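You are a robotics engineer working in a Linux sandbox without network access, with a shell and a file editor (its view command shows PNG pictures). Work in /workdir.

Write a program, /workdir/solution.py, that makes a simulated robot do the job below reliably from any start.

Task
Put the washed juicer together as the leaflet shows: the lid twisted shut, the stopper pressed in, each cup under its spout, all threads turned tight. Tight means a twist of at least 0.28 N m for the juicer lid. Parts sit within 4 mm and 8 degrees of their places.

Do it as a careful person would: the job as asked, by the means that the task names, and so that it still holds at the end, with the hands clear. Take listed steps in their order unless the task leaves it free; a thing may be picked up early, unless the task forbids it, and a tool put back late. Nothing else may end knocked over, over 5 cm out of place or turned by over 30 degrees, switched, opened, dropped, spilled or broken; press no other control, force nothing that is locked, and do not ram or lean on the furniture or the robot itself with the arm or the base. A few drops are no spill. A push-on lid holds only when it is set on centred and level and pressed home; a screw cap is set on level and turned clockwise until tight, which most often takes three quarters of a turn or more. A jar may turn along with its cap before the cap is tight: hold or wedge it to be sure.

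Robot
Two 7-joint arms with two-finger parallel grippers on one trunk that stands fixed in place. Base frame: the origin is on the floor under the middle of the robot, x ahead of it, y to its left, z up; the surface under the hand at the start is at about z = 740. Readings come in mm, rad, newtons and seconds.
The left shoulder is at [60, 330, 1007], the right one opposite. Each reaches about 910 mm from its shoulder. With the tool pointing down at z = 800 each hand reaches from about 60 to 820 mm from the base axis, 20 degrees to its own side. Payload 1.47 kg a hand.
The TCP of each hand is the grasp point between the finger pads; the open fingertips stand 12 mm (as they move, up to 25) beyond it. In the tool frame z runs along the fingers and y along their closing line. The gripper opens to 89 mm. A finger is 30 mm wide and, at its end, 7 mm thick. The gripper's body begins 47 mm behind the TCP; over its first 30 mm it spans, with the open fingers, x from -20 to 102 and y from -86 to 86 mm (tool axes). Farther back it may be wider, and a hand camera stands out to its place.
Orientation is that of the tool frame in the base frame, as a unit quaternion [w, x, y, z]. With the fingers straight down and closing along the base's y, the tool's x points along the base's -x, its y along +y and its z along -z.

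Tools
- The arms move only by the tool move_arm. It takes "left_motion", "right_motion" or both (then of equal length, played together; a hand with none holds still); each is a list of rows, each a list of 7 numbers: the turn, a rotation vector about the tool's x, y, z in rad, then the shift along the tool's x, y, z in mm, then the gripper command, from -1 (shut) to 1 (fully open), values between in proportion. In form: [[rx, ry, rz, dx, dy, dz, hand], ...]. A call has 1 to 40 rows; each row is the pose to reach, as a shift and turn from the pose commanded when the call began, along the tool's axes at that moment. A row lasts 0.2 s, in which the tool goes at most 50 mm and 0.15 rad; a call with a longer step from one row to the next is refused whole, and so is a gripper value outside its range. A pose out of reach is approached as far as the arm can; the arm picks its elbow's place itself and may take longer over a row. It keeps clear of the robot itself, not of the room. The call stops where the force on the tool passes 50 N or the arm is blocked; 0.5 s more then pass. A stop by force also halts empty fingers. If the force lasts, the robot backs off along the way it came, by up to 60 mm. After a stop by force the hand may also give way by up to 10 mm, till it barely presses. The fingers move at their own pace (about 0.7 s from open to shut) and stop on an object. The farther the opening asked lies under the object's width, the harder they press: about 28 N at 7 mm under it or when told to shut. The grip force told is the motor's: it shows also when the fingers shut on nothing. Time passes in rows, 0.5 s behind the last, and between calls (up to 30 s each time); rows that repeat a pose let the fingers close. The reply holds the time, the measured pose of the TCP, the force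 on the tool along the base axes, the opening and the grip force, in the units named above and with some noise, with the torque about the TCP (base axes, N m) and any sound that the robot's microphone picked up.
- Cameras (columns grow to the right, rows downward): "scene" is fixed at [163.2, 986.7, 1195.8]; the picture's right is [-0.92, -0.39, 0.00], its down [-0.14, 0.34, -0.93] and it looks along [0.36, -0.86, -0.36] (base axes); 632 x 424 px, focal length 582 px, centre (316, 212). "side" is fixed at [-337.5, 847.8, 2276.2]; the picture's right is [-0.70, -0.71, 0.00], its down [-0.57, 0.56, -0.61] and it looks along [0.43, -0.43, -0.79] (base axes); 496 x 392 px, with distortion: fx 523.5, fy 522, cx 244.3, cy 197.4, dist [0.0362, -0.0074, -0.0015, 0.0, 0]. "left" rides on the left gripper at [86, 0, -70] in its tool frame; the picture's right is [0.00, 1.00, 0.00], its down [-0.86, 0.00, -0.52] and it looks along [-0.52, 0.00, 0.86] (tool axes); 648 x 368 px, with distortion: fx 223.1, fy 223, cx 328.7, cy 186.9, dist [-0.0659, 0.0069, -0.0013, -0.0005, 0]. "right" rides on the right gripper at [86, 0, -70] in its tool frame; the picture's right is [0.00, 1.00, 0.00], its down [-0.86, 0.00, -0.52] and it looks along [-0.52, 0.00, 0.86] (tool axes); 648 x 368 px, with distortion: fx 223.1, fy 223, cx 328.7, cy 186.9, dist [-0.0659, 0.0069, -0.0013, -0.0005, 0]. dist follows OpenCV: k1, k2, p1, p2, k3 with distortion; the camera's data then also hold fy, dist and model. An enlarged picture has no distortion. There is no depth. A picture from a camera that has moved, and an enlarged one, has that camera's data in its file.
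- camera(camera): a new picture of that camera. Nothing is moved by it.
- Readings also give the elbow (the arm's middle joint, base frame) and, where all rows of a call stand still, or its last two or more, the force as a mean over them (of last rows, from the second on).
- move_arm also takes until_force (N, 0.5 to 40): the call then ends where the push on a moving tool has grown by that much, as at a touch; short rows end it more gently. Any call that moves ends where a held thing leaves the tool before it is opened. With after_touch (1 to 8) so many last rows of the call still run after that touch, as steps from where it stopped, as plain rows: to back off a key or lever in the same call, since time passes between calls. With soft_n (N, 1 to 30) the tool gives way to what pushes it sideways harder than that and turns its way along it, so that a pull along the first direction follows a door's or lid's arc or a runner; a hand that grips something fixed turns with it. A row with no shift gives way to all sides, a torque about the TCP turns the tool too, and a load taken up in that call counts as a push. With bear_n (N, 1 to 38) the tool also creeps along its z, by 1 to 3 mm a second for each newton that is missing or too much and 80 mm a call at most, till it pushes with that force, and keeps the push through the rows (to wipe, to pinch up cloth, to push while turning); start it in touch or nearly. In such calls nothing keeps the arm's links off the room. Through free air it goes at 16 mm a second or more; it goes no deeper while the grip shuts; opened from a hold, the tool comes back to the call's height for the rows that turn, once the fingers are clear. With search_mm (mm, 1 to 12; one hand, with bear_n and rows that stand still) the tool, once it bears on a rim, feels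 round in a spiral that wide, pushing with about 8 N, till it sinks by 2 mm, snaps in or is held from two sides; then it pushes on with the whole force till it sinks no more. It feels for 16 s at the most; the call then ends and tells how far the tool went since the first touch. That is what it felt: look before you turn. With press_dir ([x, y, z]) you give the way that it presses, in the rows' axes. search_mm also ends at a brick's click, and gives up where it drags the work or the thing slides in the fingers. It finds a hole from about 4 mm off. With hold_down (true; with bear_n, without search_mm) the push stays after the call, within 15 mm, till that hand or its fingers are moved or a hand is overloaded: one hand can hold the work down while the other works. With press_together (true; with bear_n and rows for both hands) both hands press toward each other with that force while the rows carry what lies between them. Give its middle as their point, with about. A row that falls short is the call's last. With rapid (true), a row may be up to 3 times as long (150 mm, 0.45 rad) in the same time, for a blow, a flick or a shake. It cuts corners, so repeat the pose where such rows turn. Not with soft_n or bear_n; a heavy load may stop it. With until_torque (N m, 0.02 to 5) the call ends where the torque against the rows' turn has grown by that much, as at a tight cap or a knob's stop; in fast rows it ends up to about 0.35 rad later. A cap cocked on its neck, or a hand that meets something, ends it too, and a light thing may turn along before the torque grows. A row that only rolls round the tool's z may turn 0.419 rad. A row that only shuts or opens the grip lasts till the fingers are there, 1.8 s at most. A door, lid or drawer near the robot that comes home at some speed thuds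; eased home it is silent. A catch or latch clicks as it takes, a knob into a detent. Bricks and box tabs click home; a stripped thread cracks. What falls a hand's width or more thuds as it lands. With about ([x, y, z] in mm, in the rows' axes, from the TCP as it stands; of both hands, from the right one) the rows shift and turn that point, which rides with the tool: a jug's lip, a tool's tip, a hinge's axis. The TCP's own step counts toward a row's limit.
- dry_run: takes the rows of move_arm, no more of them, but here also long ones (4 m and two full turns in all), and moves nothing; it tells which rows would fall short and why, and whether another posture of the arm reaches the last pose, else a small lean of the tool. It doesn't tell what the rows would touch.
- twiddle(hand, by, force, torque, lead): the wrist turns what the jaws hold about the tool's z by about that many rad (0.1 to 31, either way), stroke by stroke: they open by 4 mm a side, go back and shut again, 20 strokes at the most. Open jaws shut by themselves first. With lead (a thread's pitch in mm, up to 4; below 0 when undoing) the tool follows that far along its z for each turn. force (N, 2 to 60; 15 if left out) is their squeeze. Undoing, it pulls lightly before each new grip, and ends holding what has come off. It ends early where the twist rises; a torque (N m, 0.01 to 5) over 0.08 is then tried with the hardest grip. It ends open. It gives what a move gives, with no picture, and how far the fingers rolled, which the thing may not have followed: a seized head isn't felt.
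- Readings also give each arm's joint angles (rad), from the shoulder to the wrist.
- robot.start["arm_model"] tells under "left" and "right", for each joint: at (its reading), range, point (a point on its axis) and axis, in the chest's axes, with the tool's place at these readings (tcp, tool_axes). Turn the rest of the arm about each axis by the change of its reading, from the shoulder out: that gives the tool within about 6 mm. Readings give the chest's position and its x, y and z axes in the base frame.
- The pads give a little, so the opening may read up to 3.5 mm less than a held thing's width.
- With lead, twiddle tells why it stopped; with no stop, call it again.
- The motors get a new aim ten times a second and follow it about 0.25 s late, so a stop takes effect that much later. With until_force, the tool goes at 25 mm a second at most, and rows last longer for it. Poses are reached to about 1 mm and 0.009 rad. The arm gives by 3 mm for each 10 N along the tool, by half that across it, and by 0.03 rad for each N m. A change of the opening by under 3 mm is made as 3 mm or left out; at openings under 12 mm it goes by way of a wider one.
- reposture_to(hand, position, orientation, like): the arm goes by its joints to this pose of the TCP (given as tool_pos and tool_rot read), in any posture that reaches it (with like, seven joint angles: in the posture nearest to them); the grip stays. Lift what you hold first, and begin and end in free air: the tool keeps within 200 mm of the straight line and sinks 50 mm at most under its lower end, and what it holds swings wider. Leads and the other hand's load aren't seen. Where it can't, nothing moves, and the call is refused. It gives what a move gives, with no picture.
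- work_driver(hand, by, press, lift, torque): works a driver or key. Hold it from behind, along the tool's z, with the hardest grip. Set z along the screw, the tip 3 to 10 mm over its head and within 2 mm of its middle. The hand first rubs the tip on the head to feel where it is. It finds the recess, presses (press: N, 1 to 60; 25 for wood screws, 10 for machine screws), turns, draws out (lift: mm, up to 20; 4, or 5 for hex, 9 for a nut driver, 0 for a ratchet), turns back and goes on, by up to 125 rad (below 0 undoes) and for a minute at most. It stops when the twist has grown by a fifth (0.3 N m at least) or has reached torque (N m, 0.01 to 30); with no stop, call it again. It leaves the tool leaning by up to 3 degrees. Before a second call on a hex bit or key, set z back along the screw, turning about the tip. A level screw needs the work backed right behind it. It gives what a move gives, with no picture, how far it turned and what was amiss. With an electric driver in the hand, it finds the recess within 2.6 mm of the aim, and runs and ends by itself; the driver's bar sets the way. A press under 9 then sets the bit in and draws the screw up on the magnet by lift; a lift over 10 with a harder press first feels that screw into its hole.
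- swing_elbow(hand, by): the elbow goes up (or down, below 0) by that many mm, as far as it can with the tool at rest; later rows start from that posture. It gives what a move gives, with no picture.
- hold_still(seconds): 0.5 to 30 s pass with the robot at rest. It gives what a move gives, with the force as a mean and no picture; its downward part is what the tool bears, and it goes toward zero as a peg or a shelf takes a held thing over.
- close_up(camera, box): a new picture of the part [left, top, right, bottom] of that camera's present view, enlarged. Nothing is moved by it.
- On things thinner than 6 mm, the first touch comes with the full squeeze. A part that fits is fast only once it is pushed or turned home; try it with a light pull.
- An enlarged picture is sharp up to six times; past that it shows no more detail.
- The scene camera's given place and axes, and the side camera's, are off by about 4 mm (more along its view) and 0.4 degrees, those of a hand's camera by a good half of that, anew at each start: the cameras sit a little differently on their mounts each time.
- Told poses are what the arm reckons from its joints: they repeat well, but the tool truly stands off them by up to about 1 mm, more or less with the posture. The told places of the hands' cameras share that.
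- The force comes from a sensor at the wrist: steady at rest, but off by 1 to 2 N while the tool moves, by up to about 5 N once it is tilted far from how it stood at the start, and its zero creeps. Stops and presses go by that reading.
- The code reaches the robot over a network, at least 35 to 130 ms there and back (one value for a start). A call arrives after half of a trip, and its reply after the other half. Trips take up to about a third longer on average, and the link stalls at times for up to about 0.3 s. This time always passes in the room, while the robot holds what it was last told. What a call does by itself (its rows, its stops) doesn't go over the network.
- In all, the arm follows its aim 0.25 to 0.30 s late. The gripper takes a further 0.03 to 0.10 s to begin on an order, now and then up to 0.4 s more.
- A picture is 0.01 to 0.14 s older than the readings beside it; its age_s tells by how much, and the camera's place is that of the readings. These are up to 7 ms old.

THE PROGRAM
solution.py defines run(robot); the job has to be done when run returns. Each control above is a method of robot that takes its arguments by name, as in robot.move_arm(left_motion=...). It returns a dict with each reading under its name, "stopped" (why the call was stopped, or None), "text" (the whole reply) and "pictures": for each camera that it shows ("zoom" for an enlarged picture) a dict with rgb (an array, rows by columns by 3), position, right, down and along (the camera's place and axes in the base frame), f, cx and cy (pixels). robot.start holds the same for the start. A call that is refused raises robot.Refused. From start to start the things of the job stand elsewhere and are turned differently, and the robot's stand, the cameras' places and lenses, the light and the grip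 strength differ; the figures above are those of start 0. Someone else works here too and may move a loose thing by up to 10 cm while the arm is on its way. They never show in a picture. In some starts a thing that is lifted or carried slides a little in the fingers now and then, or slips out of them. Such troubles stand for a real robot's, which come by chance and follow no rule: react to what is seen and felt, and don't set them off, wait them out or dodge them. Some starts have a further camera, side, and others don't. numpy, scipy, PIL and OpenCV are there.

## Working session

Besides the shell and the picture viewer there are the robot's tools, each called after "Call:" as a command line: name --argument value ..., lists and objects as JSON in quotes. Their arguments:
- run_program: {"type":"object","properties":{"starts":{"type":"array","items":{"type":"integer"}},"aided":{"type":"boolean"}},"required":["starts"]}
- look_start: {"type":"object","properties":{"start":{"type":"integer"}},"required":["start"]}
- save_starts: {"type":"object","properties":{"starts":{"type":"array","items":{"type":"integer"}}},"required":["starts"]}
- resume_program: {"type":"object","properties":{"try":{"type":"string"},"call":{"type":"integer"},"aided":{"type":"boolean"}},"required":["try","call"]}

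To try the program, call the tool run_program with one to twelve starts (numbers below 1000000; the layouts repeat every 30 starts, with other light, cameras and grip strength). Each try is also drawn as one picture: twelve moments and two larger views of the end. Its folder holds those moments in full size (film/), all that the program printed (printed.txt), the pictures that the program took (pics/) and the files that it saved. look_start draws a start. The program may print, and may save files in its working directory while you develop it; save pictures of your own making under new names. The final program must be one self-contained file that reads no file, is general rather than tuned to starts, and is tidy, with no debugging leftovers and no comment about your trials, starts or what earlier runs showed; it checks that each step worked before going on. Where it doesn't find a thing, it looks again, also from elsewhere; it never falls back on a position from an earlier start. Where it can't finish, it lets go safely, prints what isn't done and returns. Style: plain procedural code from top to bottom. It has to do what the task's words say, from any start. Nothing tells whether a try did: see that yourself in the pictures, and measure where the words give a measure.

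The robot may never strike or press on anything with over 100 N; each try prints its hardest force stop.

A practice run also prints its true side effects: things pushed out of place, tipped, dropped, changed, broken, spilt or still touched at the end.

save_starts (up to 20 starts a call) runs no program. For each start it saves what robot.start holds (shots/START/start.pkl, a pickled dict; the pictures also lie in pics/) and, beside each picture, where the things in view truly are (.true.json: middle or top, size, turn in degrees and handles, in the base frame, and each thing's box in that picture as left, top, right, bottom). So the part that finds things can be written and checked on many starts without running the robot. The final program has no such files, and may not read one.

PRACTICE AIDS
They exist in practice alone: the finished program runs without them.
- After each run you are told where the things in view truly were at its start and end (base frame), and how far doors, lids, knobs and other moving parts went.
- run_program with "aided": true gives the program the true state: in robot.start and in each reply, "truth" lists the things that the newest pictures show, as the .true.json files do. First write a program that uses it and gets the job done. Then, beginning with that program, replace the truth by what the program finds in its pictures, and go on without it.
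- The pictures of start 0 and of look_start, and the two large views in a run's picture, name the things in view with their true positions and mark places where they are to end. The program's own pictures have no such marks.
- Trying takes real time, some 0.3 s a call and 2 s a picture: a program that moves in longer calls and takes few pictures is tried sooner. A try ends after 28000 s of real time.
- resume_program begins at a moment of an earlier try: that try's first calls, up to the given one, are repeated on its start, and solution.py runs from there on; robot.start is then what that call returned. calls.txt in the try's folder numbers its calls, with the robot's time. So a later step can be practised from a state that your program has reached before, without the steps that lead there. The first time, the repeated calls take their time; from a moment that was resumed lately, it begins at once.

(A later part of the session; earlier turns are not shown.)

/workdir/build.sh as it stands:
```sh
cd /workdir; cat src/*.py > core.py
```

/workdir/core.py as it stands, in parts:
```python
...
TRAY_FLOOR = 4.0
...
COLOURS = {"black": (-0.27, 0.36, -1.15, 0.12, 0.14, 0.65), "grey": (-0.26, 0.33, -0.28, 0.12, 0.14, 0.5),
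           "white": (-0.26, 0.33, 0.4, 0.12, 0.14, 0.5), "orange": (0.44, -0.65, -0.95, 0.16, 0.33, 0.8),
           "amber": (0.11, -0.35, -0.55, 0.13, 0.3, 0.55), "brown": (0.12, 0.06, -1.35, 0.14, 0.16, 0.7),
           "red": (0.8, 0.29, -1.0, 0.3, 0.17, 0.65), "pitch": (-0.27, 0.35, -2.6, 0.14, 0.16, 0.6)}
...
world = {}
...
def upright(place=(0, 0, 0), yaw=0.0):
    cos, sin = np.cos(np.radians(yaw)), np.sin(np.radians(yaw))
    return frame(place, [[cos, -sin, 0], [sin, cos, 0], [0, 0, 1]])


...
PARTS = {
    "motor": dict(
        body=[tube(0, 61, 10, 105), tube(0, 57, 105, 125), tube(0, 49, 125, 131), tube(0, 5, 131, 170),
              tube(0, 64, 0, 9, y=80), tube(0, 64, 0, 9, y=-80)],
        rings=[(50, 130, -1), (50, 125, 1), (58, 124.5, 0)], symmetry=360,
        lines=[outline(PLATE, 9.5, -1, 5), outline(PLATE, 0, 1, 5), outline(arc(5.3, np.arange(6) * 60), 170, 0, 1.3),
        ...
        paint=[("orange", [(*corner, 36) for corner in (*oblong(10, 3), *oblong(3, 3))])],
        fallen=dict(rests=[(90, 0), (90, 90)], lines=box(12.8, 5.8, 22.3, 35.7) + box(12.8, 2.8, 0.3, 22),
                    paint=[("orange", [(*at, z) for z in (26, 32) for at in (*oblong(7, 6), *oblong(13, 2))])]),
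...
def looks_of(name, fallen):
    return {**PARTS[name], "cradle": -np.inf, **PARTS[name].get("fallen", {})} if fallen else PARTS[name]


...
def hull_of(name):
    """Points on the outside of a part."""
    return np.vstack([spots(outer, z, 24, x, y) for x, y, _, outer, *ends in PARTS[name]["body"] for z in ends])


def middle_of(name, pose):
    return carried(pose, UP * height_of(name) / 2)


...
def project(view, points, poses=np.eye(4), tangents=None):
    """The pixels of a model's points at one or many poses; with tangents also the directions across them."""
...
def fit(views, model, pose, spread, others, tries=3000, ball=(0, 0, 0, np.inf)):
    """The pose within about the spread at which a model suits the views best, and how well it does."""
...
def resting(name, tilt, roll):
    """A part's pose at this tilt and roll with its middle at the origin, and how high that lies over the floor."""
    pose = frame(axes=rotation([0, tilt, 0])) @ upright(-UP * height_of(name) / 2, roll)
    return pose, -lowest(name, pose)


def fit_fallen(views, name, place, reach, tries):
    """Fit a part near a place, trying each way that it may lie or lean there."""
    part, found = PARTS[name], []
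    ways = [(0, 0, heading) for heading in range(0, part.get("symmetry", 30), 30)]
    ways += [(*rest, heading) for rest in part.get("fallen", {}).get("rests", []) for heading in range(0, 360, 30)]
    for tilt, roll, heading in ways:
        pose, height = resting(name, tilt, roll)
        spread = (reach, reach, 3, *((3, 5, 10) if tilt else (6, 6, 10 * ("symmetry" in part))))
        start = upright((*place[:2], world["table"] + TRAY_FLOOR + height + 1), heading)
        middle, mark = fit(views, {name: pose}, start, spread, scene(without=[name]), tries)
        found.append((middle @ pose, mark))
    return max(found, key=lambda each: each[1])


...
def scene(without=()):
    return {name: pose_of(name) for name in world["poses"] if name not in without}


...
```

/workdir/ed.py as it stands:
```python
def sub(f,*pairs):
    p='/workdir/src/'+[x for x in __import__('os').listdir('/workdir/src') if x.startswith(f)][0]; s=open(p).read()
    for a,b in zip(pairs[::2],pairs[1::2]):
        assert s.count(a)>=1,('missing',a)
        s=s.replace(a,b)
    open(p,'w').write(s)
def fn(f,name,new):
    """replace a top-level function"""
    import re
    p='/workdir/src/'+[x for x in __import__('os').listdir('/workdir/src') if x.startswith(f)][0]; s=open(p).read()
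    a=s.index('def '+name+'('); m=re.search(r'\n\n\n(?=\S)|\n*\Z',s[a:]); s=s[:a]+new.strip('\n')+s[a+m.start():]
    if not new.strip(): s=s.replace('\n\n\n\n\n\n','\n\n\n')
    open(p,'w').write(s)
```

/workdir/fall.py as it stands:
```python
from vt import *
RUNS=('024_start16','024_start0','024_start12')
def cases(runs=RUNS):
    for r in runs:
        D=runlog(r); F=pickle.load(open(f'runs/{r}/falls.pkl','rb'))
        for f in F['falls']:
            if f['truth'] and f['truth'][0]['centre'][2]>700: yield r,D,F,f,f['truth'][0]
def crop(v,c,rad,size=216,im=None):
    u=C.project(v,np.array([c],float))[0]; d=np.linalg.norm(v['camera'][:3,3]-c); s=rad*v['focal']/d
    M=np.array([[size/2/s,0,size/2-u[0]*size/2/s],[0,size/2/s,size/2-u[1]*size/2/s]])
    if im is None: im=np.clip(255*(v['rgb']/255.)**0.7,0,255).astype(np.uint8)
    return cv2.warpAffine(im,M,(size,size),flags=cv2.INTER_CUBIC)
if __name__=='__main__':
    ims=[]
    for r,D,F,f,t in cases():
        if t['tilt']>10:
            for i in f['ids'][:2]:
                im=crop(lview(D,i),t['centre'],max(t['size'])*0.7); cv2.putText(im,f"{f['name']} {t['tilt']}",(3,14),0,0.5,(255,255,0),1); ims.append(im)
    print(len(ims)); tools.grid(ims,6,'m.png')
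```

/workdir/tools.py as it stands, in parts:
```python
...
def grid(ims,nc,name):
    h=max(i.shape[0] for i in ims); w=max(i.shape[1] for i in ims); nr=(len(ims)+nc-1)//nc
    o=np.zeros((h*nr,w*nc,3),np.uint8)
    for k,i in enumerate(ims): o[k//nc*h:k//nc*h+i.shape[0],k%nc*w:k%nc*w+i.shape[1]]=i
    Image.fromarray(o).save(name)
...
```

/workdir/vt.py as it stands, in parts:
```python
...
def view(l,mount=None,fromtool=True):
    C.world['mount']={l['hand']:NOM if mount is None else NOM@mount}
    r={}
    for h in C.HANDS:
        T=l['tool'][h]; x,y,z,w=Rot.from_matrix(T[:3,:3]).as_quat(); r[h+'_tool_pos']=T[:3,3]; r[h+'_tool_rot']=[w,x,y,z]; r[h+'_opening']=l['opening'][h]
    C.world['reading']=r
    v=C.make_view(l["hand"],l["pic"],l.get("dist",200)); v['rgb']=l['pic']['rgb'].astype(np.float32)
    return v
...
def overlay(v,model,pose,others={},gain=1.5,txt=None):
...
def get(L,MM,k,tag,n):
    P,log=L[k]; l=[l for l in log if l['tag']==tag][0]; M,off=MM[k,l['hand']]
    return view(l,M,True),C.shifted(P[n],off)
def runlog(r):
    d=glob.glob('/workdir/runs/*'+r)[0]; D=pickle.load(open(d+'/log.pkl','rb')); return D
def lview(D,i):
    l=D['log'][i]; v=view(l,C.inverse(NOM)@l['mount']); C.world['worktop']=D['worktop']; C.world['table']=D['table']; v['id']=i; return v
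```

Call:
run_program --starts '[0,13]' --aided true

```text
start 0: the program ran to its end; ended at 5088 s after 3576 calls; force stops 0; side effects: juicer hopper on the floor; juicer lid broken; picture: runs/028_start0/film.png
truly, at the start (base frame, mm): juicer motor middle [506.0, 110.0, 825.0], turned -96.0 degrees; black pulp cup middle [330.0, 325.0, 794.0], turned -90.0 degrees; white juice cup middle [336.0, -300.0, 794.0], turned -90.0 degrees; juicing bowl middle [542.0, 417.0, 777.0], turned -90.0 degrees; orange shaft seal middle [456.0, -105.0, 748.0], turned -90.0 degrees; white wiper cage middle [558.0, -132.0, 776.0], turned -90.0 degrees; juicer strainer middle [561.0, -280.0, 782.0], turned -90.0 degrees; brown auger middle [428.0, 347.0, 784.0], turned -90.0 degrees; black hopper middle [355.0, -130.0, 765.0], turned -90.0 degrees; red pusher middle [440.0, -300.0, 790.0], turned -90.0 degrees; orange pulp gate middle [413.0, -227.0, 762.0], turned -90.0 degrees; juicer lid middle [360.0, 480.0, 798.0], turned -90.0 degrees; orange juice stopper middle [446.0, -170.0, 757.0], turned -90.0 degrees; blue tray middle [450.0, 417.0, 746.0], turned -90.0 degrees; green tray middle [458.0, -205.0, 748.0], turned -90.0 degrees
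truly, at the end (base frame, mm): juicer motor middle [506.0, 110.0, 825.0], turned -96.0 degrees; black pulp cup middle [517.0, 214.0, 800.0], turned -154.0 degrees; white juice cup middle [495.0, 6.0, 800.0], turned -35.0 degrees; juicing bowl middle [505.0, 110.0, 898.0], turned -97.0 degrees; orange shaft seal middle [505.0, 110.0, 881.0], turned -52.0 degrees; white wiper cage middle [505.0, 111.0, 909.0], turned -96.0 degrees; juicer strainer middle [504.0, 111.0, 915.0], turned -49.0 degrees; brown auger middle [505.0, 110.0, 927.0], turned -96.0 degrees; black hopper middle [-63.0, 1178.0, 33.0], turned 94.0 degrees; red pusher middle [505.0, 110.0, 1014.0], turned -43.0 degrees; orange pulp gate middle [423.0, -253.0, 754.0], turned 106.0 degrees; juicer lid middle [-8476.0, 5827.0, -59957.0], turned 69.0 degrees; orange juice stopper middle [421.0, -113.0, 755.0], turned -123.0 degrees; tea towel middle [50.0, -575.0, 999.0], its own corners [[266.0, -569.0, 847.0], [-153.0, -563.0, 833.0], [-162.0, -582.0, 852.0], [245.0, -591.0, 835.0]], 6% lying open; blue tray middle [450.0, 417.0, 746.0], turned -90.0 degrees
black cup: the black cup was dropped on purpose
white cup: the white cup was dropped on purpose
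bowl: the bowl was dropped on purpose
seal: the seal was dropped on purpose
stopper: the stopper was dropped on purpose
stopper: there is no room to grip it
stopper: there is no room to grip it
stopper: there is no room to grip it
stopper: there is no room to grip it
stopper: there is no room to grip it
stopper: there is no room to grip it
stopper: there is no room to grip it
gate: the gate was dropped on purpose
gate: there is no room to grip it
gate: there is no room to grip it
gate: there is no room to grip it
gate: there is no room to grip it
gate: there is no room to grip it
gate: there is no room to grip it
gate: there is no room to grip it
cage: the cage was dropped on purpose
strainer: the strainer was dropped on purpose
auger: the auger was dropped on purpose
lid: the lid was dropped on purpose
lid: the lid was not found
lid: the lid was not found
lid: the lid was not found
lid: the lid was not found
lid: the lid was not found
lid: the lid was not found
lid: the lid was not found
hopper: the hopper was dropped on purpose
hopper: the hopper is not where it was
hopper: the hopper was not found
hopper: the hopper was not found
hopper: the hopper was not found
hopper: the hopper was not found
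hopper: the hopper was not found
hopper: the hopper was not found
pusher: the pusher was dropped on purpose
Not done: stopper, gate, lid, hopper

start 13: the program ran to its end; ended at 1825 s after 1315 calls; force stops 0; side effects: none; picture: runs/028_start13/film.png
truly, at the start (base frame, mm): juicer motor middle [606.0, -3.0, 825.0], turned -89.0 degrees; black pulp cup middle [447.0, 215.0, 794.0], turned -90.0 degrees; white juice cup middle [436.0, -400.0, 794.0], turned -90.0 degrees; juicing bowl middle [660.0, 306.0, 777.0], turned -90.0 degrees; orange shaft seal middle [556.0, -205.0, 748.0], turned -90.0 degrees; white wiper cage middle [658.0, -232.0, 776.0], turned -90.0 degrees; juicer strainer middle [661.0, -380.0, 782.0], turned -90.0 degrees; brown auger middle [546.0, 236.0, 784.0], turned -90.0 degrees; black hopper middle [455.0, -230.0, 765.0], turned -90.0 degrees; red pusher middle [540.0, -400.0, 790.0], turned -90.0 degrees; orange pulp gate middle [513.0, -327.0, 762.0], turned -90.0 degrees; juicer lid middle [478.0, 370.0, 798.0], turned -90.0 degrees; orange juice stopper middle [546.0, -270.0, 757.0], turned -90.0 degrees; green tray middle [558.0, -305.0, 748.0], turned -90.0 degrees
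truly, at the end (base frame, mm): juicer motor middle [606.0, -3.0, 825.0], turned -89.0 degrees; black pulp cup middle [479.0, 268.0, 794.0], turned -73.0 degrees; white juice cup middle [608.0, -107.0, 800.0], turned -19.0 degrees; juicing bowl middle [606.0, -2.0, 898.0], turned -90.0 degrees; orange shaft seal middle [606.0, -2.0, 881.0], turned -57.0 degrees; white wiper cage middle [606.0, -3.0, 909.0], turned -87.0 degrees; juicer strainer middle [607.0, -4.0, 915.0], turned -82.0 degrees; brown auger middle [605.0, -2.0, 927.0], turned -86.0 degrees; black hopper middle [605.0, -1.0, 1034.0], turned -102.0 degrees; red pusher middle [605.0, -1.0, 1024.0], turned -116.0 degrees; orange pulp gate middle [496.0, -299.0, 750.0], turned -63.0 degrees; juicer lid middle [606.0, -2.0, 975.0], turned 74.0 degrees; orange juice stopper middle [588.0, -222.0, 755.0], turned -141.0 degrees; tea towel middle [150.0, -675.0, 999.0], its own corners [[366.0, -669.0, 847.0], [-53.0, -663.0, 833.0], [-62.0, -682.0, 852.0], [345.0, -691.0, 835.0]], 6% lying open
black cup: the black cup was dropped on purpose
black cup: there is no room to grip it
black cup: there is no room to grip it
black cup: there is no room to grip it
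black cup: there is no room to grip it
black cup: there is no room to grip it
black cup: there is no room to grip it
black cup: there is no room to grip it
white cup: the white cup was dropped on purpose
bowl: the bowl was dropped on purpose
seal: the seal was dropped on purpose
stopper: the stopper was dropped on purpose
stopper: there is no room to grip it
stopper: there is no room to grip it
stopper: there is no room to grip it
stopper: there is no room to grip it
stopper: there is no room to grip it
stopper: there is no room to grip it
stopper: there is no room to grip it
gate: the gate was dropped on purpose
gate: there is no room to grip it
gate: there is no room to grip it
gate: there is no room to grip it
gate: there is no room to grip it
gate: there is no room to grip it
gate: there is no room to grip it
gate: there is no room to grip it
cage: the cage was dropped on purpose
strainer: the strainer was dropped on purpose
auger: the auger was dropped on purpose
lid: the lid was dropped on purpose
hopper: the hopper was dropped on purpose
hopper: the hopper had toppled and was set down anew
pusher: the pusher was dropped on purpose
Not done: black cup, stopper, gate
```

```bash
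cd /workdir && for s in 0 13; do echo == $s; grep -h "EXAMINE\|RIGHTING\|DROP\|REFUSED\|SETBACK\|leant\|thud\|crack\|SLID" runs/028_start$s/dev.txt | cut -c1-170 | awk '{k=$2 $3 $4; c[k]++; if(c[k]<3) print}' | head -60; done
```

```text
== 0
[82] DROP black cup 28
[82] SETBACK black cup the black cup was dropped on purpose
[115] #6 EXAMINE black cup at [322.8 337.7 794.8] mark 0.75 tilt 9 ('true tilt', 9, 'err', array([0.7, 0.1, 0.2]))
[173] DROP white cup 28
[173] SETBACK white cup the white cup was dropped on purpose
[205] #34 EXAMINE white cup at [ 358.4 -309.   793.7] mark 0.65 tilt 0 ('true tilt', 0, 'err', array([ 0.2,  0.3, -0.1]))
[259] DROP bowl 6
[259] SETBACK bowl the bowl was dropped on purpose
[292] #63 EXAMINE bowl at [549.6 418.8 776.4] mark 0.54 tilt 0 ('true tilt', 0, 'err', array([-0. ,  0.3,  0.2]))
[349] set_grip<take<fit_part right {} tcp 863.5 F [-0.3  0.  -0.3] Tz 0.01 op 37.7 heard: thud
[350] DROP seal 12
[350] SETBACK seal the seal was dropped on purpose
[383] #86 EXAMINE seal at [ 458.4 -101.4  747.3] mark 0.69 tilt 0 ('true tilt', 0, 'err', array([ 0.3, -0.1,  1.5]))
[445] DROP stopper 20
[445] SETBACK stopper the stopper was dropped on purpose
[476] #101 EXAMINE stopper at [ 427.7 -117.1  757.5] mark 0.43 tilt 87 ('true tilt', 90, 'err', array([-0.3,  0.5, -1.6]))
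[476] RIGHTING none stopper
[476] SETBACK stand_up there is no room to grip it
[478] RIGHTING none stopper
[478] SETBACK stand_up there is no room to grip it
[510] DROP gate 20
[510] SETBACK gate the gate was dropped on purpose
[544] #104 EXAMINE gate at [ 429.8 -264.6  763.1] mark 0.49 tilt 7 ('true tilt', 104, 'err', array([  6.1, -12.5,   3.5]))
[544] SETBACK gate there is no room to grip it
[546] SETBACK gate there is no room to grip it
[573] DROP cage 12
[573] SETBACK cage the cage was dropped on purpose
[606] #108 EXAMINE cage at [ 565.1 -178.3  773.5] mark 0.69 tilt 0 ('true tilt', 0, 'err', array([ 0.3,  0.6, -0.4]))
[659] DROP strainer 20
[659] SETBACK strainer the strainer was dropped on purpose
[692] #129 EXAMINE strainer at [ 524.1 -218.   780.5] mark 0.61 tilt 0 ('true tilt', 0, 'err', array([ 0.1,  0.2, -1.1]))
[747] DROP auger 12
[747] SETBACK auger the auger was dropped on purpose
[782] #149 EXAMINE auger at [591.   80.4 784.1] mark 0.04 tilt 83 ('true tilt', 0, 'err', array([ 164.5, -257.7,  -15.5]))
[793] #150 EXAMINE auger at [429.8 331.9 784.3] mark 0.63 tilt 0 ('true tilt', 0, 'err', array([0.2, 0.5, 0. ]))
[847] set_grip<take<fit_part left {} tcp 928.7 F [ 0.1  0.6 -0.1] Tz 0.03 op 53.3 heard: thud
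[848] DROP lid 12
[848] SETBACK lid the lid was dropped on purpose
[882] #168 EXAMINE lid at [711.2 530.1 797.6] mark 0.02 tilt 6 ('true tilt', 37, 'err', array([ 9201.9, -5291.5, 60754.3]))
[892] #169 EXAMINE lid at [233.4 313.1 799.1] mark 0.07 tilt 4 ('true tilt', 37, 'err', array([ 8707.7, -5497.7, 60757.4]))
[906] #170 EXAMINE lid at [726.6 456.3 798.9] mark -0.00 tilt 4 ('true tilt', 37, 'err', array([ 9226.7, -5366.1, 60755.2]))
[916] #171 EXAMINE lid at [444.4 218.1 798.6] mark 0.03 tilt 8 ('true tilt', 37, 'err', array([ 8941.5, -5621.9, 60756. ]))
[948] #172 EXAMINE lid at [763.  283.4 798.9] mark 0.04 tilt 0 ('true tilt', 37, 'err', array([ 9259.8, -5543.6, 60755.2]))
[959] #173 EXAMINE lid at [242.6 430.7 799.7] mark 0.09 tilt 7 ('true tilt', 37, 'err', array([ 8710. , -5388.8, 60755.9]))
[973] #174 EXAMINE lid at [746.6 401.5 797.6] mark 0.07 tilt 0 ('true tilt', 37, 'err', array([ 9248.5, -5439.4, 60754.8]))
[983] #175 EXAMINE lid at [242.  364.3 798.9] mark 0.07 tilt 3 ('true tilt', 37, 'err', array([ 8705. , -5447.9, 60757.3]))
[1012] #176 EXAMINE lid at [731.3 548.  798.9] mark 0.01 tilt 4 ('true tilt', 37, 'err', array([ 9228.2, -5284.5, 60753.4]))
[1023] #177 EXAMINE lid at [242.5 451.3 798.8] mark 0.10 tilt 6 ('true tilt', 37, 'err', array([ 8704.7, -5368.4, 60754.7]))
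[1038] #178 EXAMINE lid at [724.3 266.4 798. ] mark -0.03 tilt 19 ('true tilt', 37, 'err', array([ 9204.7, -5568.2, 60753.2]))
[1050] #179 EXAMINE lid at [297.3 612.9 799.3] mark 0.02 tilt 6 ('true tilt', 37, 'err', array([ 8749.3, -5212.3, 60755.9]))
[1082] #180 EXAMINE lid at [741.8 530.5 799.5] mark -0.00 tilt 8 ('true tilt', 37, 'err', array([ 9227.1, -5292.7, 60753.9]))
[1093] #181 EXAMINE lid at [279.2 408.8 798.4] mark 0.03 tilt 0 ('true tilt', 37, 'err', array([ 8721. , -5409.3, 60759.5]))
[1104] #182 EXAMINE lid at [280.4 393.6 799.3] mark 0.04 tilt 13 ('true tilt', 37, 'err', array([ 8717.6, -5424.4, 60757. ]))
[1114] #183 EXAMINE lid at [330.1 474.5 798.3] mark 0.03 tilt 7 ('true tilt', 37, 'err', array([ 8825.7, -5349.3, 60755. ]))
[1143] #184 EXAMINE lid at [232.6 368.1 798.8] mark 0.08 tilt 17 ('true tilt', 37, 'err', array([ 8705.6, -5458.5, 60758.3]))
[1153] #185 EXAMINE lid at [223.7 310.6 799.2] mark 0.07 tilt 5 ('true tilt', 37, 'err', array([ 8704.5, -5501.9, 60759.1]))
[1164] #186 EXAMINE lid at [237.5 435.  798.5] mark 0.06 tilt 7 ('true tilt', 37, 'err', array([ 8710.7, -5379.1, 60756. ]))
[1178] #187 EXAMINE lid at [747.  405.3 798.3] mark 0.06 tilt 4 ('true tilt', 37, 'err', array([ 9220.6, -5429.2, 60757.9]))
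[1207] #188 EXAMINE lid at [746.6 528.8 799.9] mark -0.02 tilt 8 ('true tilt', 37, 'err', array([ 9243.4, -5289.7, 60758. ]))
[1219] #189 EXAMINE lid at [236.9 519.  799.3] mark 0.08 tilt 7 ('true tilt', 37, 'err', array([ 8700.4, -5291.3, 60757.2]))
== 13
[97] DROP black cup 20
[97] SETBACK black cup the black cup was dropped on purpose
[128] #6 EXAMINE black cup at [467.6 226.3 794.2] mark 0.18 tilt 10 ('true tilt', 0, 'err', array([-4. , -8.8, -0.1]))
[141] #7 EXAMINE black cup at [243.6 104.6 773.5] mark 0.12 tilt 87 ('true tilt', 0, 'err', array([-242.6, -150.3,  -23.6]))
[155] #8 EXAMINE black cup at [608.7 117.9 772.6] mark 0.20 tilt 88 ('true tilt', 0, 'err', array([ 130.6, -166.4,  -23.7]))
[169] #9 EXAMINE black cup at [586.9 117.4 773.9] mark 0.24 tilt 85 ('true tilt', 0, 'err', array([ 119.4, -162.3,  -20.4]))
[169] RIGHTING none black cup
[169] SETBACK stand_up there is no room to grip it
[171] RIGHTING none black cup
[171] SETBACK stand_up there is no room to grip it
[198] DROP white cup 12
[198] SETBACK white cup the white cup was dropped on purpose
[229] #12 EXAMINE white cup at [ 446.8 -408.6  794.2] mark 0.63 tilt 0 ('true tilt', 0, 'err', array([-0.6, -1.1,  0.6]))
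[282] set_grip<take<fit_part left {} tcp 892.2 F [0.1 0.3 0. ] Tz 0.02 op 14.8 heard: thud
[283] DROP bowl 12
[283] SETBACK bowl the bowl was dropped on purpose
[319] #41 EXAMINE bowl at [651.  302.4 776.3] mark 0.51 tilt 0 ('true tilt', 0, 'err', array([-0.2,  0.7, -0.1]))
[375] DROP seal 12
[375] SETBACK seal the seal was dropped on purpose
[407] #64 EXAMINE seal at [ 562.3 -206.6  747.8] mark 0.76 tilt 0 ('true tilt', 0, 'err', array([-0.1, -0.6,  2. ]))
[472] DROP stopper 28
[472] SETBACK stopper the stopper was dropped on purpose
[505] #79 EXAMINE stopper at [565.7 232.4 757.1] mark 0.08 tilt 91 ('true tilt', 90, 'err', array([-34.8, 451.2,   1.3]))
[522] #80 EXAMINE stopper at [550.4 -44.7 756.3] mark 0.00 tilt 0 ('true tilt', 90, 'err', array([-37.6, 177.3,   3.1]))
[539] #81 EXAMINE stopper at [551.9  18.3 755.7] mark 0.00 tilt 0 ('true tilt', 90, 'err', array([-36.1, 240.3,   3.1]))
[551] #82 EXAMINE stopper at [ 580.5 -219.9  757.1] mark 0.41 tilt 92 ('true tilt', 90, 'err', array([-0.7, -0.3, -0.9]))
[551] RIGHTING none stopper
[553] RIGHTING none stopper
[585] DROP gate 20
[585] SETBACK gate the gate was dropped on purpose
[622] #85 EXAMINE gate at [555.4 -32.3 751.1] mark 0.00 tilt 0 ('true tilt', 42, 'err', array([ 89.4, 224.7, -16.9]))
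[637] #86 EXAMINE gate at [548.  -53.4 757.7] mark 0.34 tilt 84 ('true tilt', 42, 'err', array([ 88.9, 209.2, -21.6]))
[651] #87 EXAMINE gate at [663.1 -28.9 758. ] mark 0.12 tilt 3 ('true tilt', 42, 'err', array([193.5, 236.7, -16.7]))
[666] #88 EXAMINE gate at [550.1  23.4 763.6] mark 0.00 tilt 0 ('true tilt', 42, 'err', array([ 84.1, 280.4, -16.9]))
[666] RIGHTING none gate
[668] RIGHTING none gate
[699] DROP cage 12
[699] SETBACK cage the cage was dropped on purpose
[733] #92 EXAMINE cage at [ 650.4 -261.5  775.1] mark 0.71 tilt 0 ('true tilt', 0, 'err', array([-1.1, -0.7,  0.1]))
[784] DROP strainer 28
[784] SETBACK strainer the strainer was dropped on purpose
[817] #113 EXAMINE strainer at [ 597.4 -335.2  781.9] mark 0.69 tilt 0 ('true tilt', 0, 'err', array([-0.9, -0.1, -0.2]))
[872] DROP auger 28
[872] SETBACK auger the auger was dropped on purpose
[904] #133 EXAMINE auger at [528.9 243.8 784.8] mark 0.56 tilt 0 ('true tilt', 0, 'err', array([-0. , -0.3,  0. ]))
[920] SLID auger tool frame [-0.1  0.4  7.5  1. ] base [ 0.3 -0.6 -7.5] z 1011.0 reposture<follow_by_joints<travel
[957] DROP lid 12
[957] SETBACK lid the lid was dropped on purpose
[988] #152 EXAMINE lid at [495.6 361.5 798. ] mark 0.51 tilt 0 ('true tilt', 0, 'err', array([ 0.3,  0.2, -0. ]))
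[1089] DROP hopper 12
[1089] SETBACK hopper the hopper was dropped on purpose
[1121] #180 EXAMINE hopper at [ 478.2 -216.2  778.6] mark 0.56 tilt 61 ('true tilt', 61, 'err', array([-0.1, -0.7,  0.1]))
[1121] RIGHTING hopper right slant 45 width 4 from 43/21 to 30/45 at [ 470. -100.  740.] upright cost 0.7
[1125] RIGHTING hopper right slant 45 width 4 from 42/20 to 30/45 at [ 470. -100.  740.] upright cost 0.7
[1149] SETBACK stand_up the hopper had toppled and was set down anew
[1183] #188 EXAMINE hopper at [471.2 -99.6 761.7] mark 0.61 tilt 0 ('true tilt', 0, 'err', array([-0.4, -0.3, -0.2]))
[1199] SLID hopper tool frame [-0.5  0.1  3.3  0. ] base [ 0.8 -2.4 -2.3] z 1074.0 follow<travel<insert
[1240] DROP pusher 28
[1240] SETBACK pusher the pusher was dropped on purpose
[1272] #208 EXAMINE pusher at [ 537.3 -372.6  789.8] mark 0.63 tilt 0 ('true tilt', 0, 'err', array([-1.6, -0.3, -0.2]))
```

View /workdir/runs/028_start0/film.png

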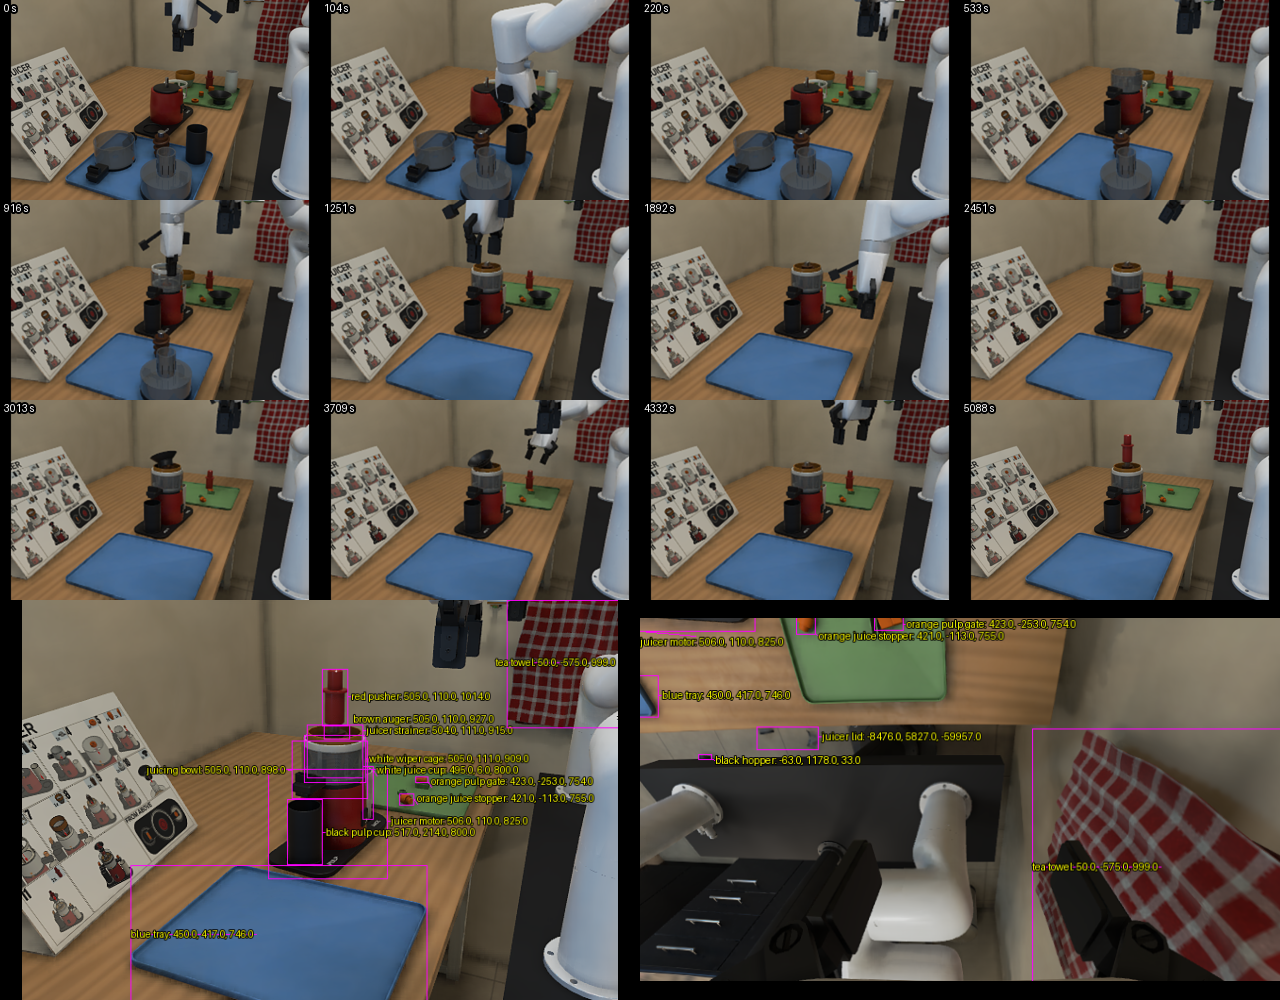

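```bash
cd /workdir && cat > show2.py <<'EOF'
from vt import *
import sys
ims=[]
for a in sys.argv[1:]:
    if 'start' in a: D=runlog(a); continue
    f=D['fits'][int(a)]
    for i in f['ids']:
        v=lview(D,i); im=overlay(v,f['model'],f['F'],f['others'],txt=f"#{a} m{f['mark']:.2f}"); ims.append(cv2.resize(im,(int(300*im.shape[1]/im.shape[0]),300)))
tools.grid(ims,4,'m.png')
EOF
python show2.py 028_start0 101 104 028_start13 6 9 82 86; grep -n "black cup\|MOVED" runs/028_start13/dev.txt | head -12 | cut -c1-250
```

```text
6:[81] ===== black cup t=104
8:[85] #4 sight black cup mark 0.68 chg [ 5.7 -3.9  0.   0.   0.   0. ] err [0.5 0.  0.1] yaw 0.0 lean 0.0
10:[88] #5 take black cup mark 0.68 chg [-0.  -0.1 -0.   0.   0.   0. ] err [ 0.5 -0.1  0.1] yaw 0.0 lean 0.0
13:[97] DROP black cup 20
14:[97] SETBACK black cup the black cup was dropped on purpose
15:[128] #6 EXAMINE black cup at [467.6 226.3 794.2] mark 0.18 tilt 10 ('true tilt', 0, 'err', array([-4. , -8.8, -0.1]))
16:[141] #7 EXAMINE black cup at [243.6 104.6 773.5] mark 0.12 tilt 87 ('true tilt', 0, 'err', array([-242.6, -150.3,  -23.6]))
17:[155] #8 EXAMINE black cup at [608.7 117.9 772.6] mark 0.20 tilt 88 ('true tilt', 0, 'err', array([ 130.6, -166.4,  -23.7]))
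18:[169] #9 EXAMINE black cup at [586.9 117.4 773.9] mark 0.24 tilt 85 ('true tilt', 0, 'err', array([ 119.4, -162.3,  -20.4]))
19:[169] RIGHTING none black cup
21:[171] RIGHTING none black cup
23:[173] RIGHTING none black cup
```

View /workdir/m.png

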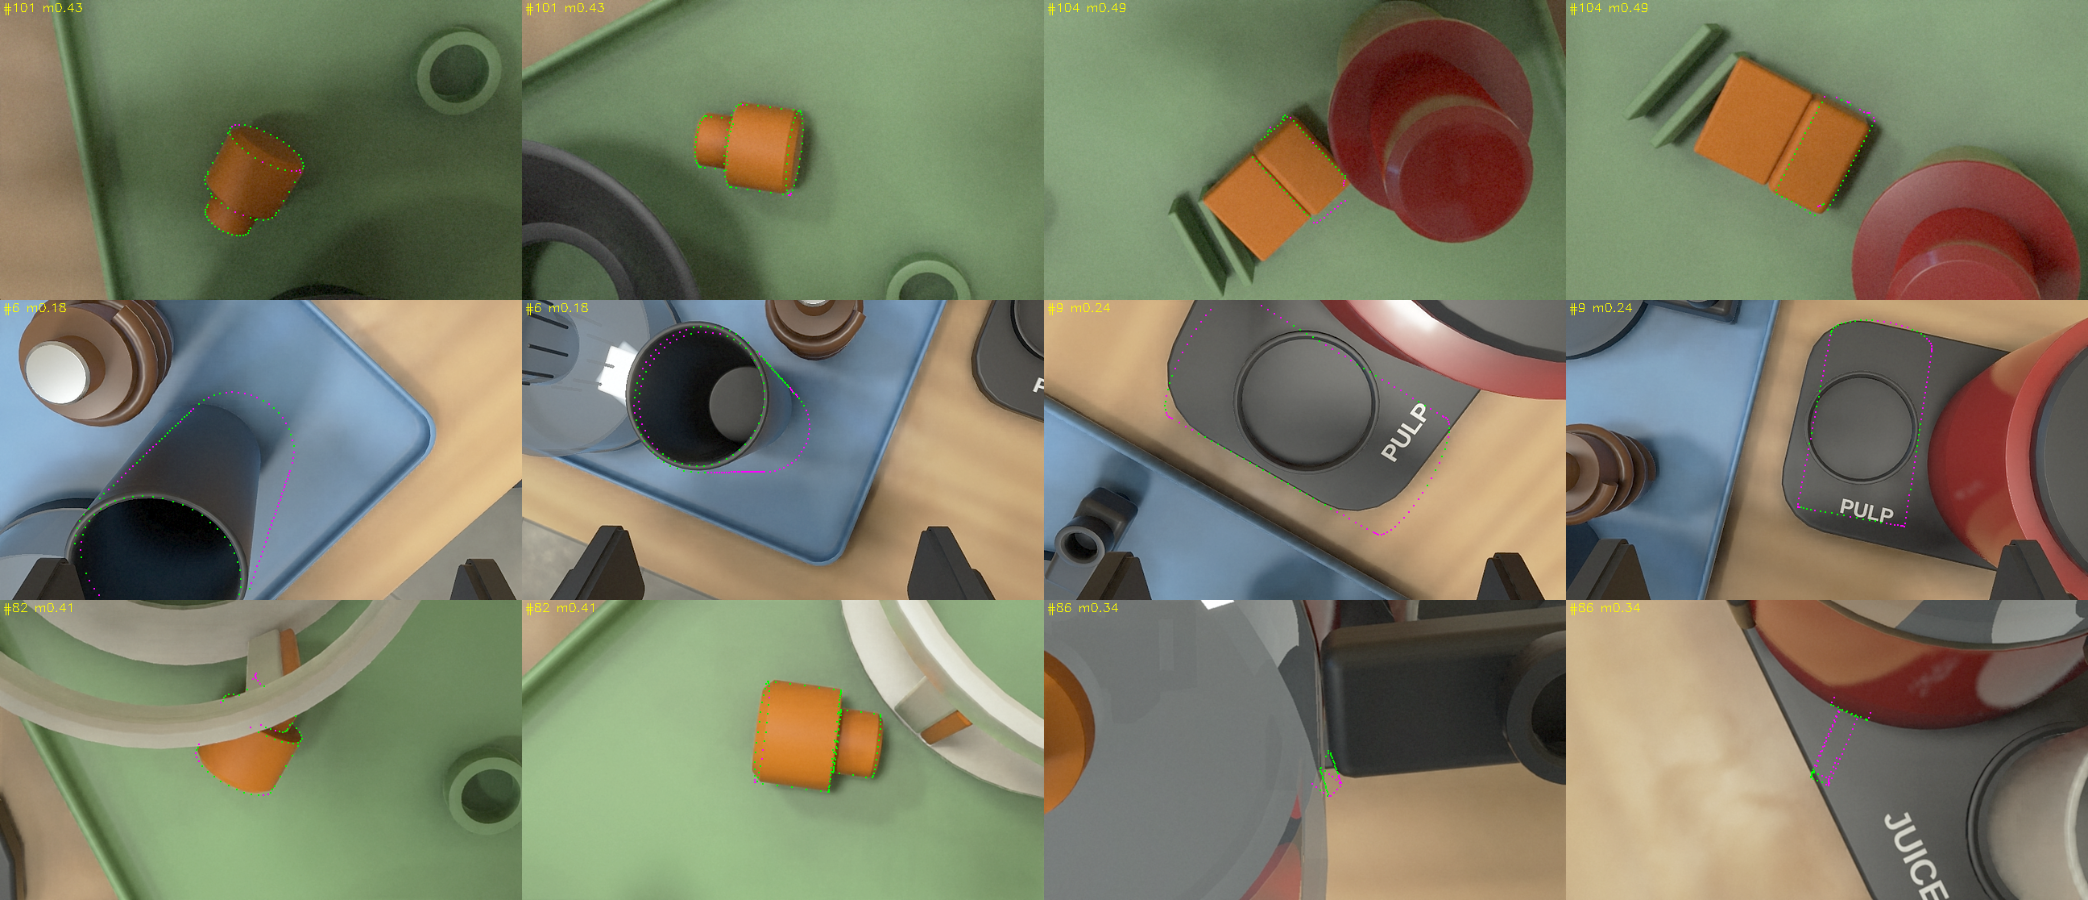

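```bash
cd /workdir && cat > e6.py <<'EOF'
from ed import *
sub('b','fallen=dict(rests=[(90, 0), (90, 90)],','fallen=dict(rests=list(itertools.product((50, 72, 90, 108), (0, 90))),')
fn('e','fit_fallen','''
def blob_share(view, name, pose):
    """How well a part's outline coincides with the patch of its colour that lies there, from 0 to 1."""
    colour = np.array(COLOURS[looks_of(name, True)["paint"][0][0]])
    off = (view["colours"] - world["worktop"][view["hand"]] - colour[:3]) / colour[3:]
    _, patches = cv2.connectedComponents(((off ** 2).sum(axis=2) < 7).astype(np.uint8))
    hull = cv2.convexHull(project(view, hull_of(name), pose).round().astype(np.int32))
    inside = cv2.fillConvexPoly(np.zeros(patches.shape, np.uint8), hull, 1) > 0
    patch = np.isin(patches, patches[inside]) & (patches > 0)
    return (patch & inside).sum() / max((patch | inside).sum(), 1)


def fit_fallen(views, name, place, reach, tries):
    """Fit a part near a place, trying each way that it may stand, lean or lie there."""
    part, found = PARTS[name], []
    ways = [(0, 0, heading) for heading in range(0, part.get("symmetry", 30), 30)]
    ways += [(*rest, heading) for rest in part.get("fallen", {}).get("rests", []) for heading in range(0, 360, 30)]
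    for tilt, roll, heading in ways:
        pose, height = resting(name, tilt, roll)
        spread = (reach, reach, 3, *((3, 6, 10) if tilt else (6, 6, 10 * ("symmetry" in part))))
        start = upright((*place[:2], world["table"] + TRAY_FLOOR + height + 1), heading)
        middle, mark = fit(views, {name: pose}, start, spread, scene(without=[name]), tries)
        found.append((middle @ pose, mark))
    return found
''')
EOF
python e6.py; sh build.sh
cat > t15.py <<'EOF'
from fall import *
import sys,re,truthlib
W=C.world
def excases(runs=('028_start0','028_start13')):
    for r in runs:
        D=runlog(r)
        for k,f in enumerate(D['fits']):
            if f['who']!='examine': continue
            n=list(f['model'])[0]; l=D['log'][f['ids'][-1]]
            if n=='lid' and r=='028_start0' and k>171 or n=='hopper' and r=='028_start0': continue
            t=[t for t in l['raw'] if truthlib.NAMES.get(t['name'])==n]
            yield r,D,k,n,f['ids'],f['place'],f['others'],t[0] if t else None
def old():
    for r,D,F,f,t in cases():
        if t['tilt']>2: yield r,D,-1,f['name'],f['ids'],np.array(t['centre'])+(3,-3,0),{},t
if __name__=='__main__':
  for r,D,k,n,ids,place,others,t in (excases() if sys.argv[1]=='a' else old()):
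    if len(sys.argv)>2 and n.split()[0] not in sys.argv[2:]: continue
    vs=[lview(D,i) for i in ids]; W.update(poses=dict(others),fitted={},pressing={})
    t0=time.time(); F=C.fit_fallen(vs,n,place,6,1000); F.sort(key=lambda e:-e[1]); o=[]
    near=t is not None and np.linalg.norm(np.array(t['centre'])-place)<30
    for P,m in F[:3]:
        o.append('m%.2f b%s t%.0f e%.0f'%(m,'/'.join('%.2f'%C.blob_share(v,n,P) for v in vs),np.degrees(np.arccos(P[2,2])),np.linalg.norm(C.middle_of(n,P)-t['centre']) if near else -1))
    print(r[9:],k,n[:5],'T%d'%t['tilt'] if near else 'FALSE',' | '.join(o),'%.0fs'%(time.time()-t0),flush=True)
EOF
(timeout 550 python t15.py b > /tmp/b.txt 2>&1 &); timeout 550 python t15.py a; sleep 5; cat /tmp/b.txt
```

```text
0 6 black T9 m0.75 b0.23/0.39 t9 e1 | m0.10 b0.08/0.08 t98 e35 | m0.08 b0.16/0.28 t82 e22 3s
0 34 white T0 m0.65 b0.65/0.57 t0 e0 | m0.15 b0.45/0.44 t81 e19 | m0.12 b0.46/0.44 t91 e26 3s
0 63 bowl T0 m0.53 b0.64/0.60 t1 e1 | m0.42 b0.64/0.58 t4 e2 | m0.39 b0.63/0.59 t2 e4 4s
0 86 seal T0 m0.69 b0.81/0.78 t1 e2 0s
0 101 stopp T90 m0.44 b0.87/0.86 t87 e2 | m0.43 b0.88/0.86 t86 e2 | m0.36 b0.76/0.62 t6 e7 2s
0 104 gate T104 m0.51 b0.43/0.35 t10 e14 | m0.50 b0.42/0.35 t9 e14 | m0.43 b0.93/0.95 t107 e1 21s
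0 108 cage T0 m0.69 b0.50/0.61 t0 e1 | m0.60 b0.50/0.61 t0 e1 | m0.52 b0.50/0.61 t0 e1 5s
0 129 strai T0 m0.61 b0.38/0.32 t0 e1 | m0.18 b0.36/0.20 t55 e16 | m0.17 b0.35/0.21 t58 e18 4s
0 149 auger FALSE m0.05 b0.19/0.12 t96 e-1 | m0.04 b0.16/0.12 t93 e-1 | m0.04 b0.19/0.12 t93 e-1 4s
0 150 auger T0 m0.63 b0.68/0.66 t1 e1 | m0.58 b0.68/0.65 t1 e1 | m0.58 b0.68/0.65 t2 e2 3s
0 168 lid FALSE m0.02 b0.23/0.35 t10 e-1 0s
0 169 lid FALSE m0.04 b0.18/0.22 t8 e-1 0s
0 170 lid FALSE m0.03 b0.23/0.28 t9 e-1 0s
0 171 lid FALSE m0.04 b0.24/0.21 t4 e-1 0s
0 348 pushe T0 m0.52 b0.81/0.74 t1 e2 | m0.09 b0.51/0.35 t87 e30 | m0.05 b0.37/0.37 t93 e25 2s
13 6 black FALSE m0.11 b0.13/0.09 t92 e-1 | m0.10 b0.26/0.16 t80 e-1 | m0.09 b0.15/0.10 t76 e-1 3s
13 7 black FALSE m0.10 b0.16/0.15 t90 e-1 | m0.09 b0.17/0.16 t86 e-1 | m0.08 b0.17/0.16 t90 e-1 3s
13 8 black FALSE m0.20 b0.68/0.60 t86 e-1 | m0.19 b0.68/0.60 t91 e-1 | m0.18 b0.71/0.58 t89 e-1 3s
13 9 black FALSE m0.19 b0.48/0.53 t96 e-1 | m0.19 b0.56/0.54 t98 e-1 | m0.18 b0.50/0.56 t87 e-1 3s
13 12 white T0 m0.63 b0.66/0.56 t0 e1 | m0.11 b0.24/0.28 t98 e20 | m0.10 b0.41/0.38 t94 e19 3s
13 41 bowl T0 m0.50 b0.68/0.39 t1 e0 | m0.40 b0.65/0.39 t4 e2 | m0.35 b0.67/0.39 t1 e0 4s
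13 64 seal T0 m0.76 b0.81/0.77 t1 e2 0s
13 79 stopp FALSE m0.12 b0.17/0.01 t94 e-1 | m0.07 b0.17/0.05 t91 e-1 | m0.07 b0.00/0.08 t89 e-1 2s
13 80 stopp FALSE m0.00 b0.00/0.01 t0 e-1 | m0.00 b0.00/0.03 t90 e-1 | m0.00 b0.00/0.04 t90 e-1 2s
13 81 stopp FALSE m0.00 b0.00/0.27 t0 e-1 | m0.00 b0.00/0.24 t90 e-1 | m0.00 b0.00/0.27 t90 e-1 2s
13 82 stopp T90 m0.42 b0.46/0.87 t92 e1 | m0.39 b0.45/0.88 t92 e1 | m0.33 b0.47/0.56 t87 e9 2s
13 85 gate FALSE m0.00 b0.00/0.27 t0 e-1 | m0.00 b0.00/0.22 t0 e-1 | m0.00 b0.00/0.23 t0 e-1 14s
13 86 gate FALSE m0.16 b0.00/0.00 t89 e-1 | m0.15 b0.00/0.00 t53 e-1 | m0.14 b0.00/0.00 t74 e-1 12s
13 87 gate FALSE m0.19 b0.11/0.22 t72 e-1 | m0.13 b0.07/0.19 t71 e-1 | m0.12 b0.07/0.20 t89 e-1 13s
13 88 gate FALSE m0.00 b0.00/0.17 t0 e-1 | m0.00 b0.00/0.18 t0 e-1 | m0.00 b0.00/0.18 t0 e-1 10s
13 92 cage T0 m0.71 b0.49/0.57 t0 e1 | m0.69 b0.49/0.57 t0 e1 | m0.55 b0.49/0.57 t0 e1 3s
13 113 strai T0 m0.68 b0.38/0.43 t0 e1 | m0.22 b0.32/0.38 t54 e18 | m0.20 b0.31/0.36 t65 e22 2s
13 133 auger T0 m0.56 b0.60/0.60 t1 e0 | m0.53 b0.60/0.60 t1 e0 | m0.51 b0.60/0.60 t1 e1 3s
13 152 lid T0 m0.51 b0.47/0.81 t0 e0 0s
13 180 hoppe T61 m0.56 b0.78/0.85 t61 e1 | m0.55 b0.78/0.85 t61 e1 | m0.26 b0.34/0.45 t71 e15 2s
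13 188 hoppe T0 m0.61 b0.84/0.92 t0 e0 | m0.22 b0.72/0.55 t46 e22 | m0.20 b0.58/0.69 t53 e23 2s
13 208 pushe T0 m0.62 b0.84/0.68 t1 e2 | m0.09 b0.44/0.40 t96 e29 | m0.08 b0.46/0.32 t94 e28 2s
16 -1 pushe T85 m0.23 b0.24/0.25 t86 e9 | m0.23 b0.64/0.69 t82 e6 | m0.22 b0.66/0.70 t81 e4 2s
16 -1 hoppe T12 m0.72 b0.11/0.84 t13 e2 | m0.23 b0.08/0.54 t45 e16 | m0.22 b0.09/0.82 t47 e15 2s
16 -1 auger T87 m0.23 b0.61/0.18 t88 e2 | m0.23 b0.54/0.18 t93 e15 | m0.22 b0.61/0.18 t87 e2 2s
16 -1 strai T69 m0.64 b0.08/0.07 t70 e0 | m0.61 b0.08/0.07 t69 e2 | m0.31 b0.08/0.07 t69 e6 2s
16 -1 gate T90 m0.48 b0.92/0.84 t80 e9 | m0.47 b0.93/0.86 t81 e9 | m0.46 b0.93/0.86 t81 e9 10s
16 -1 stopp T90 m0.53 b0.78/0.67 t3 e6 | m0.38 b0.76/0.60 t94 e1 | m0.37 b0.77/0.61 t93 e1 1s
16 -1 bowl T4 m0.52 b0.46/0.26 t3 e1 | m0.37 b0.46/0.25 t4 e5 | m0.37 b0.46/0.25 t3 e1 2s
16 -1 black T98 m0.61 b0.24/0.05 t83 e4 | m0.61 b0.24/0.05 t97 e4 | m0.61 b0.24/0.05 t97 e3 1s
0 -1 pushe T85 m0.32 b0.35/0.69 t85 e1 | m0.31 b0.34/0.69 t85 e1 | m0.31 b0.34/0.68 t84 e2 1s
0 -1 hoppe T61 m0.52 b0.08/0.05 t61 e0 | m0.51 b0.08/0.05 t61 e0 | m0.30 b0.08/0.41 t60 e4 1s
0 -1 auger T85 m0.30 b0.70/0.68 t86 e1 | m0.30 b0.70/0.68 t86 e1 | m0.19 b0.56/0.49 t7 e27 3s
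0 -1 gate T110 m0.48 b0.52/0.53 t7 e14 | m0.44 b0.53/0.51 t8 e13 | m0.43 b0.47/0.49 t4 e15 8s
0 -1 stopp T180 m0.65 b0.75/0.81 t4 e4 | m0.25 b0.61/0.66 t85 e4 | m0.24 b0.63/0.69 t84 e4 1s
12 -1 pushe T85 m0.50 b0.85/0.87 t85 e4 | m0.48 b0.85/0.88 t84 e4 | m0.25 b0.73/0.66 t72 e9 1s
12 -1 hoppe T11 m0.69 b0.18/0.09 t12 e4 | m0.29 b0.15/0.09 t45 e13 | m0.28 b0.15/0.09 t49 e13 1s
12 -1 lid T4 m0.49 b0.29/0.15 t4 e2 0s
12 -1 auger T80 m0.31 b0.05/0.42 t81 e2 | m0.24 b0.05/0.40 t82 e5 | m0.21 b0.05/0.41 t80 e11 2s
12 -1 cage T3 m0.65 b0.22/0.19 t3 e3 | m0.65 b0.22/0.19 t3 e3 | m0.62 b0.22/0.20 t3 e3 2s
12 -1 gate T90 m0.34 b0.77/0.79 t85 e3 | m0.32 b0.66/0.75 t74 e3 | m0.32 b0.75/0.78 t91 e2 9s
12 -1 stopp T90 m0.44 b0.81/0.79 t6 e0 | m0.28 b0.62/0.59 t84 e3 | m0.28 b0.87/0.84 t86 e3 1s
```

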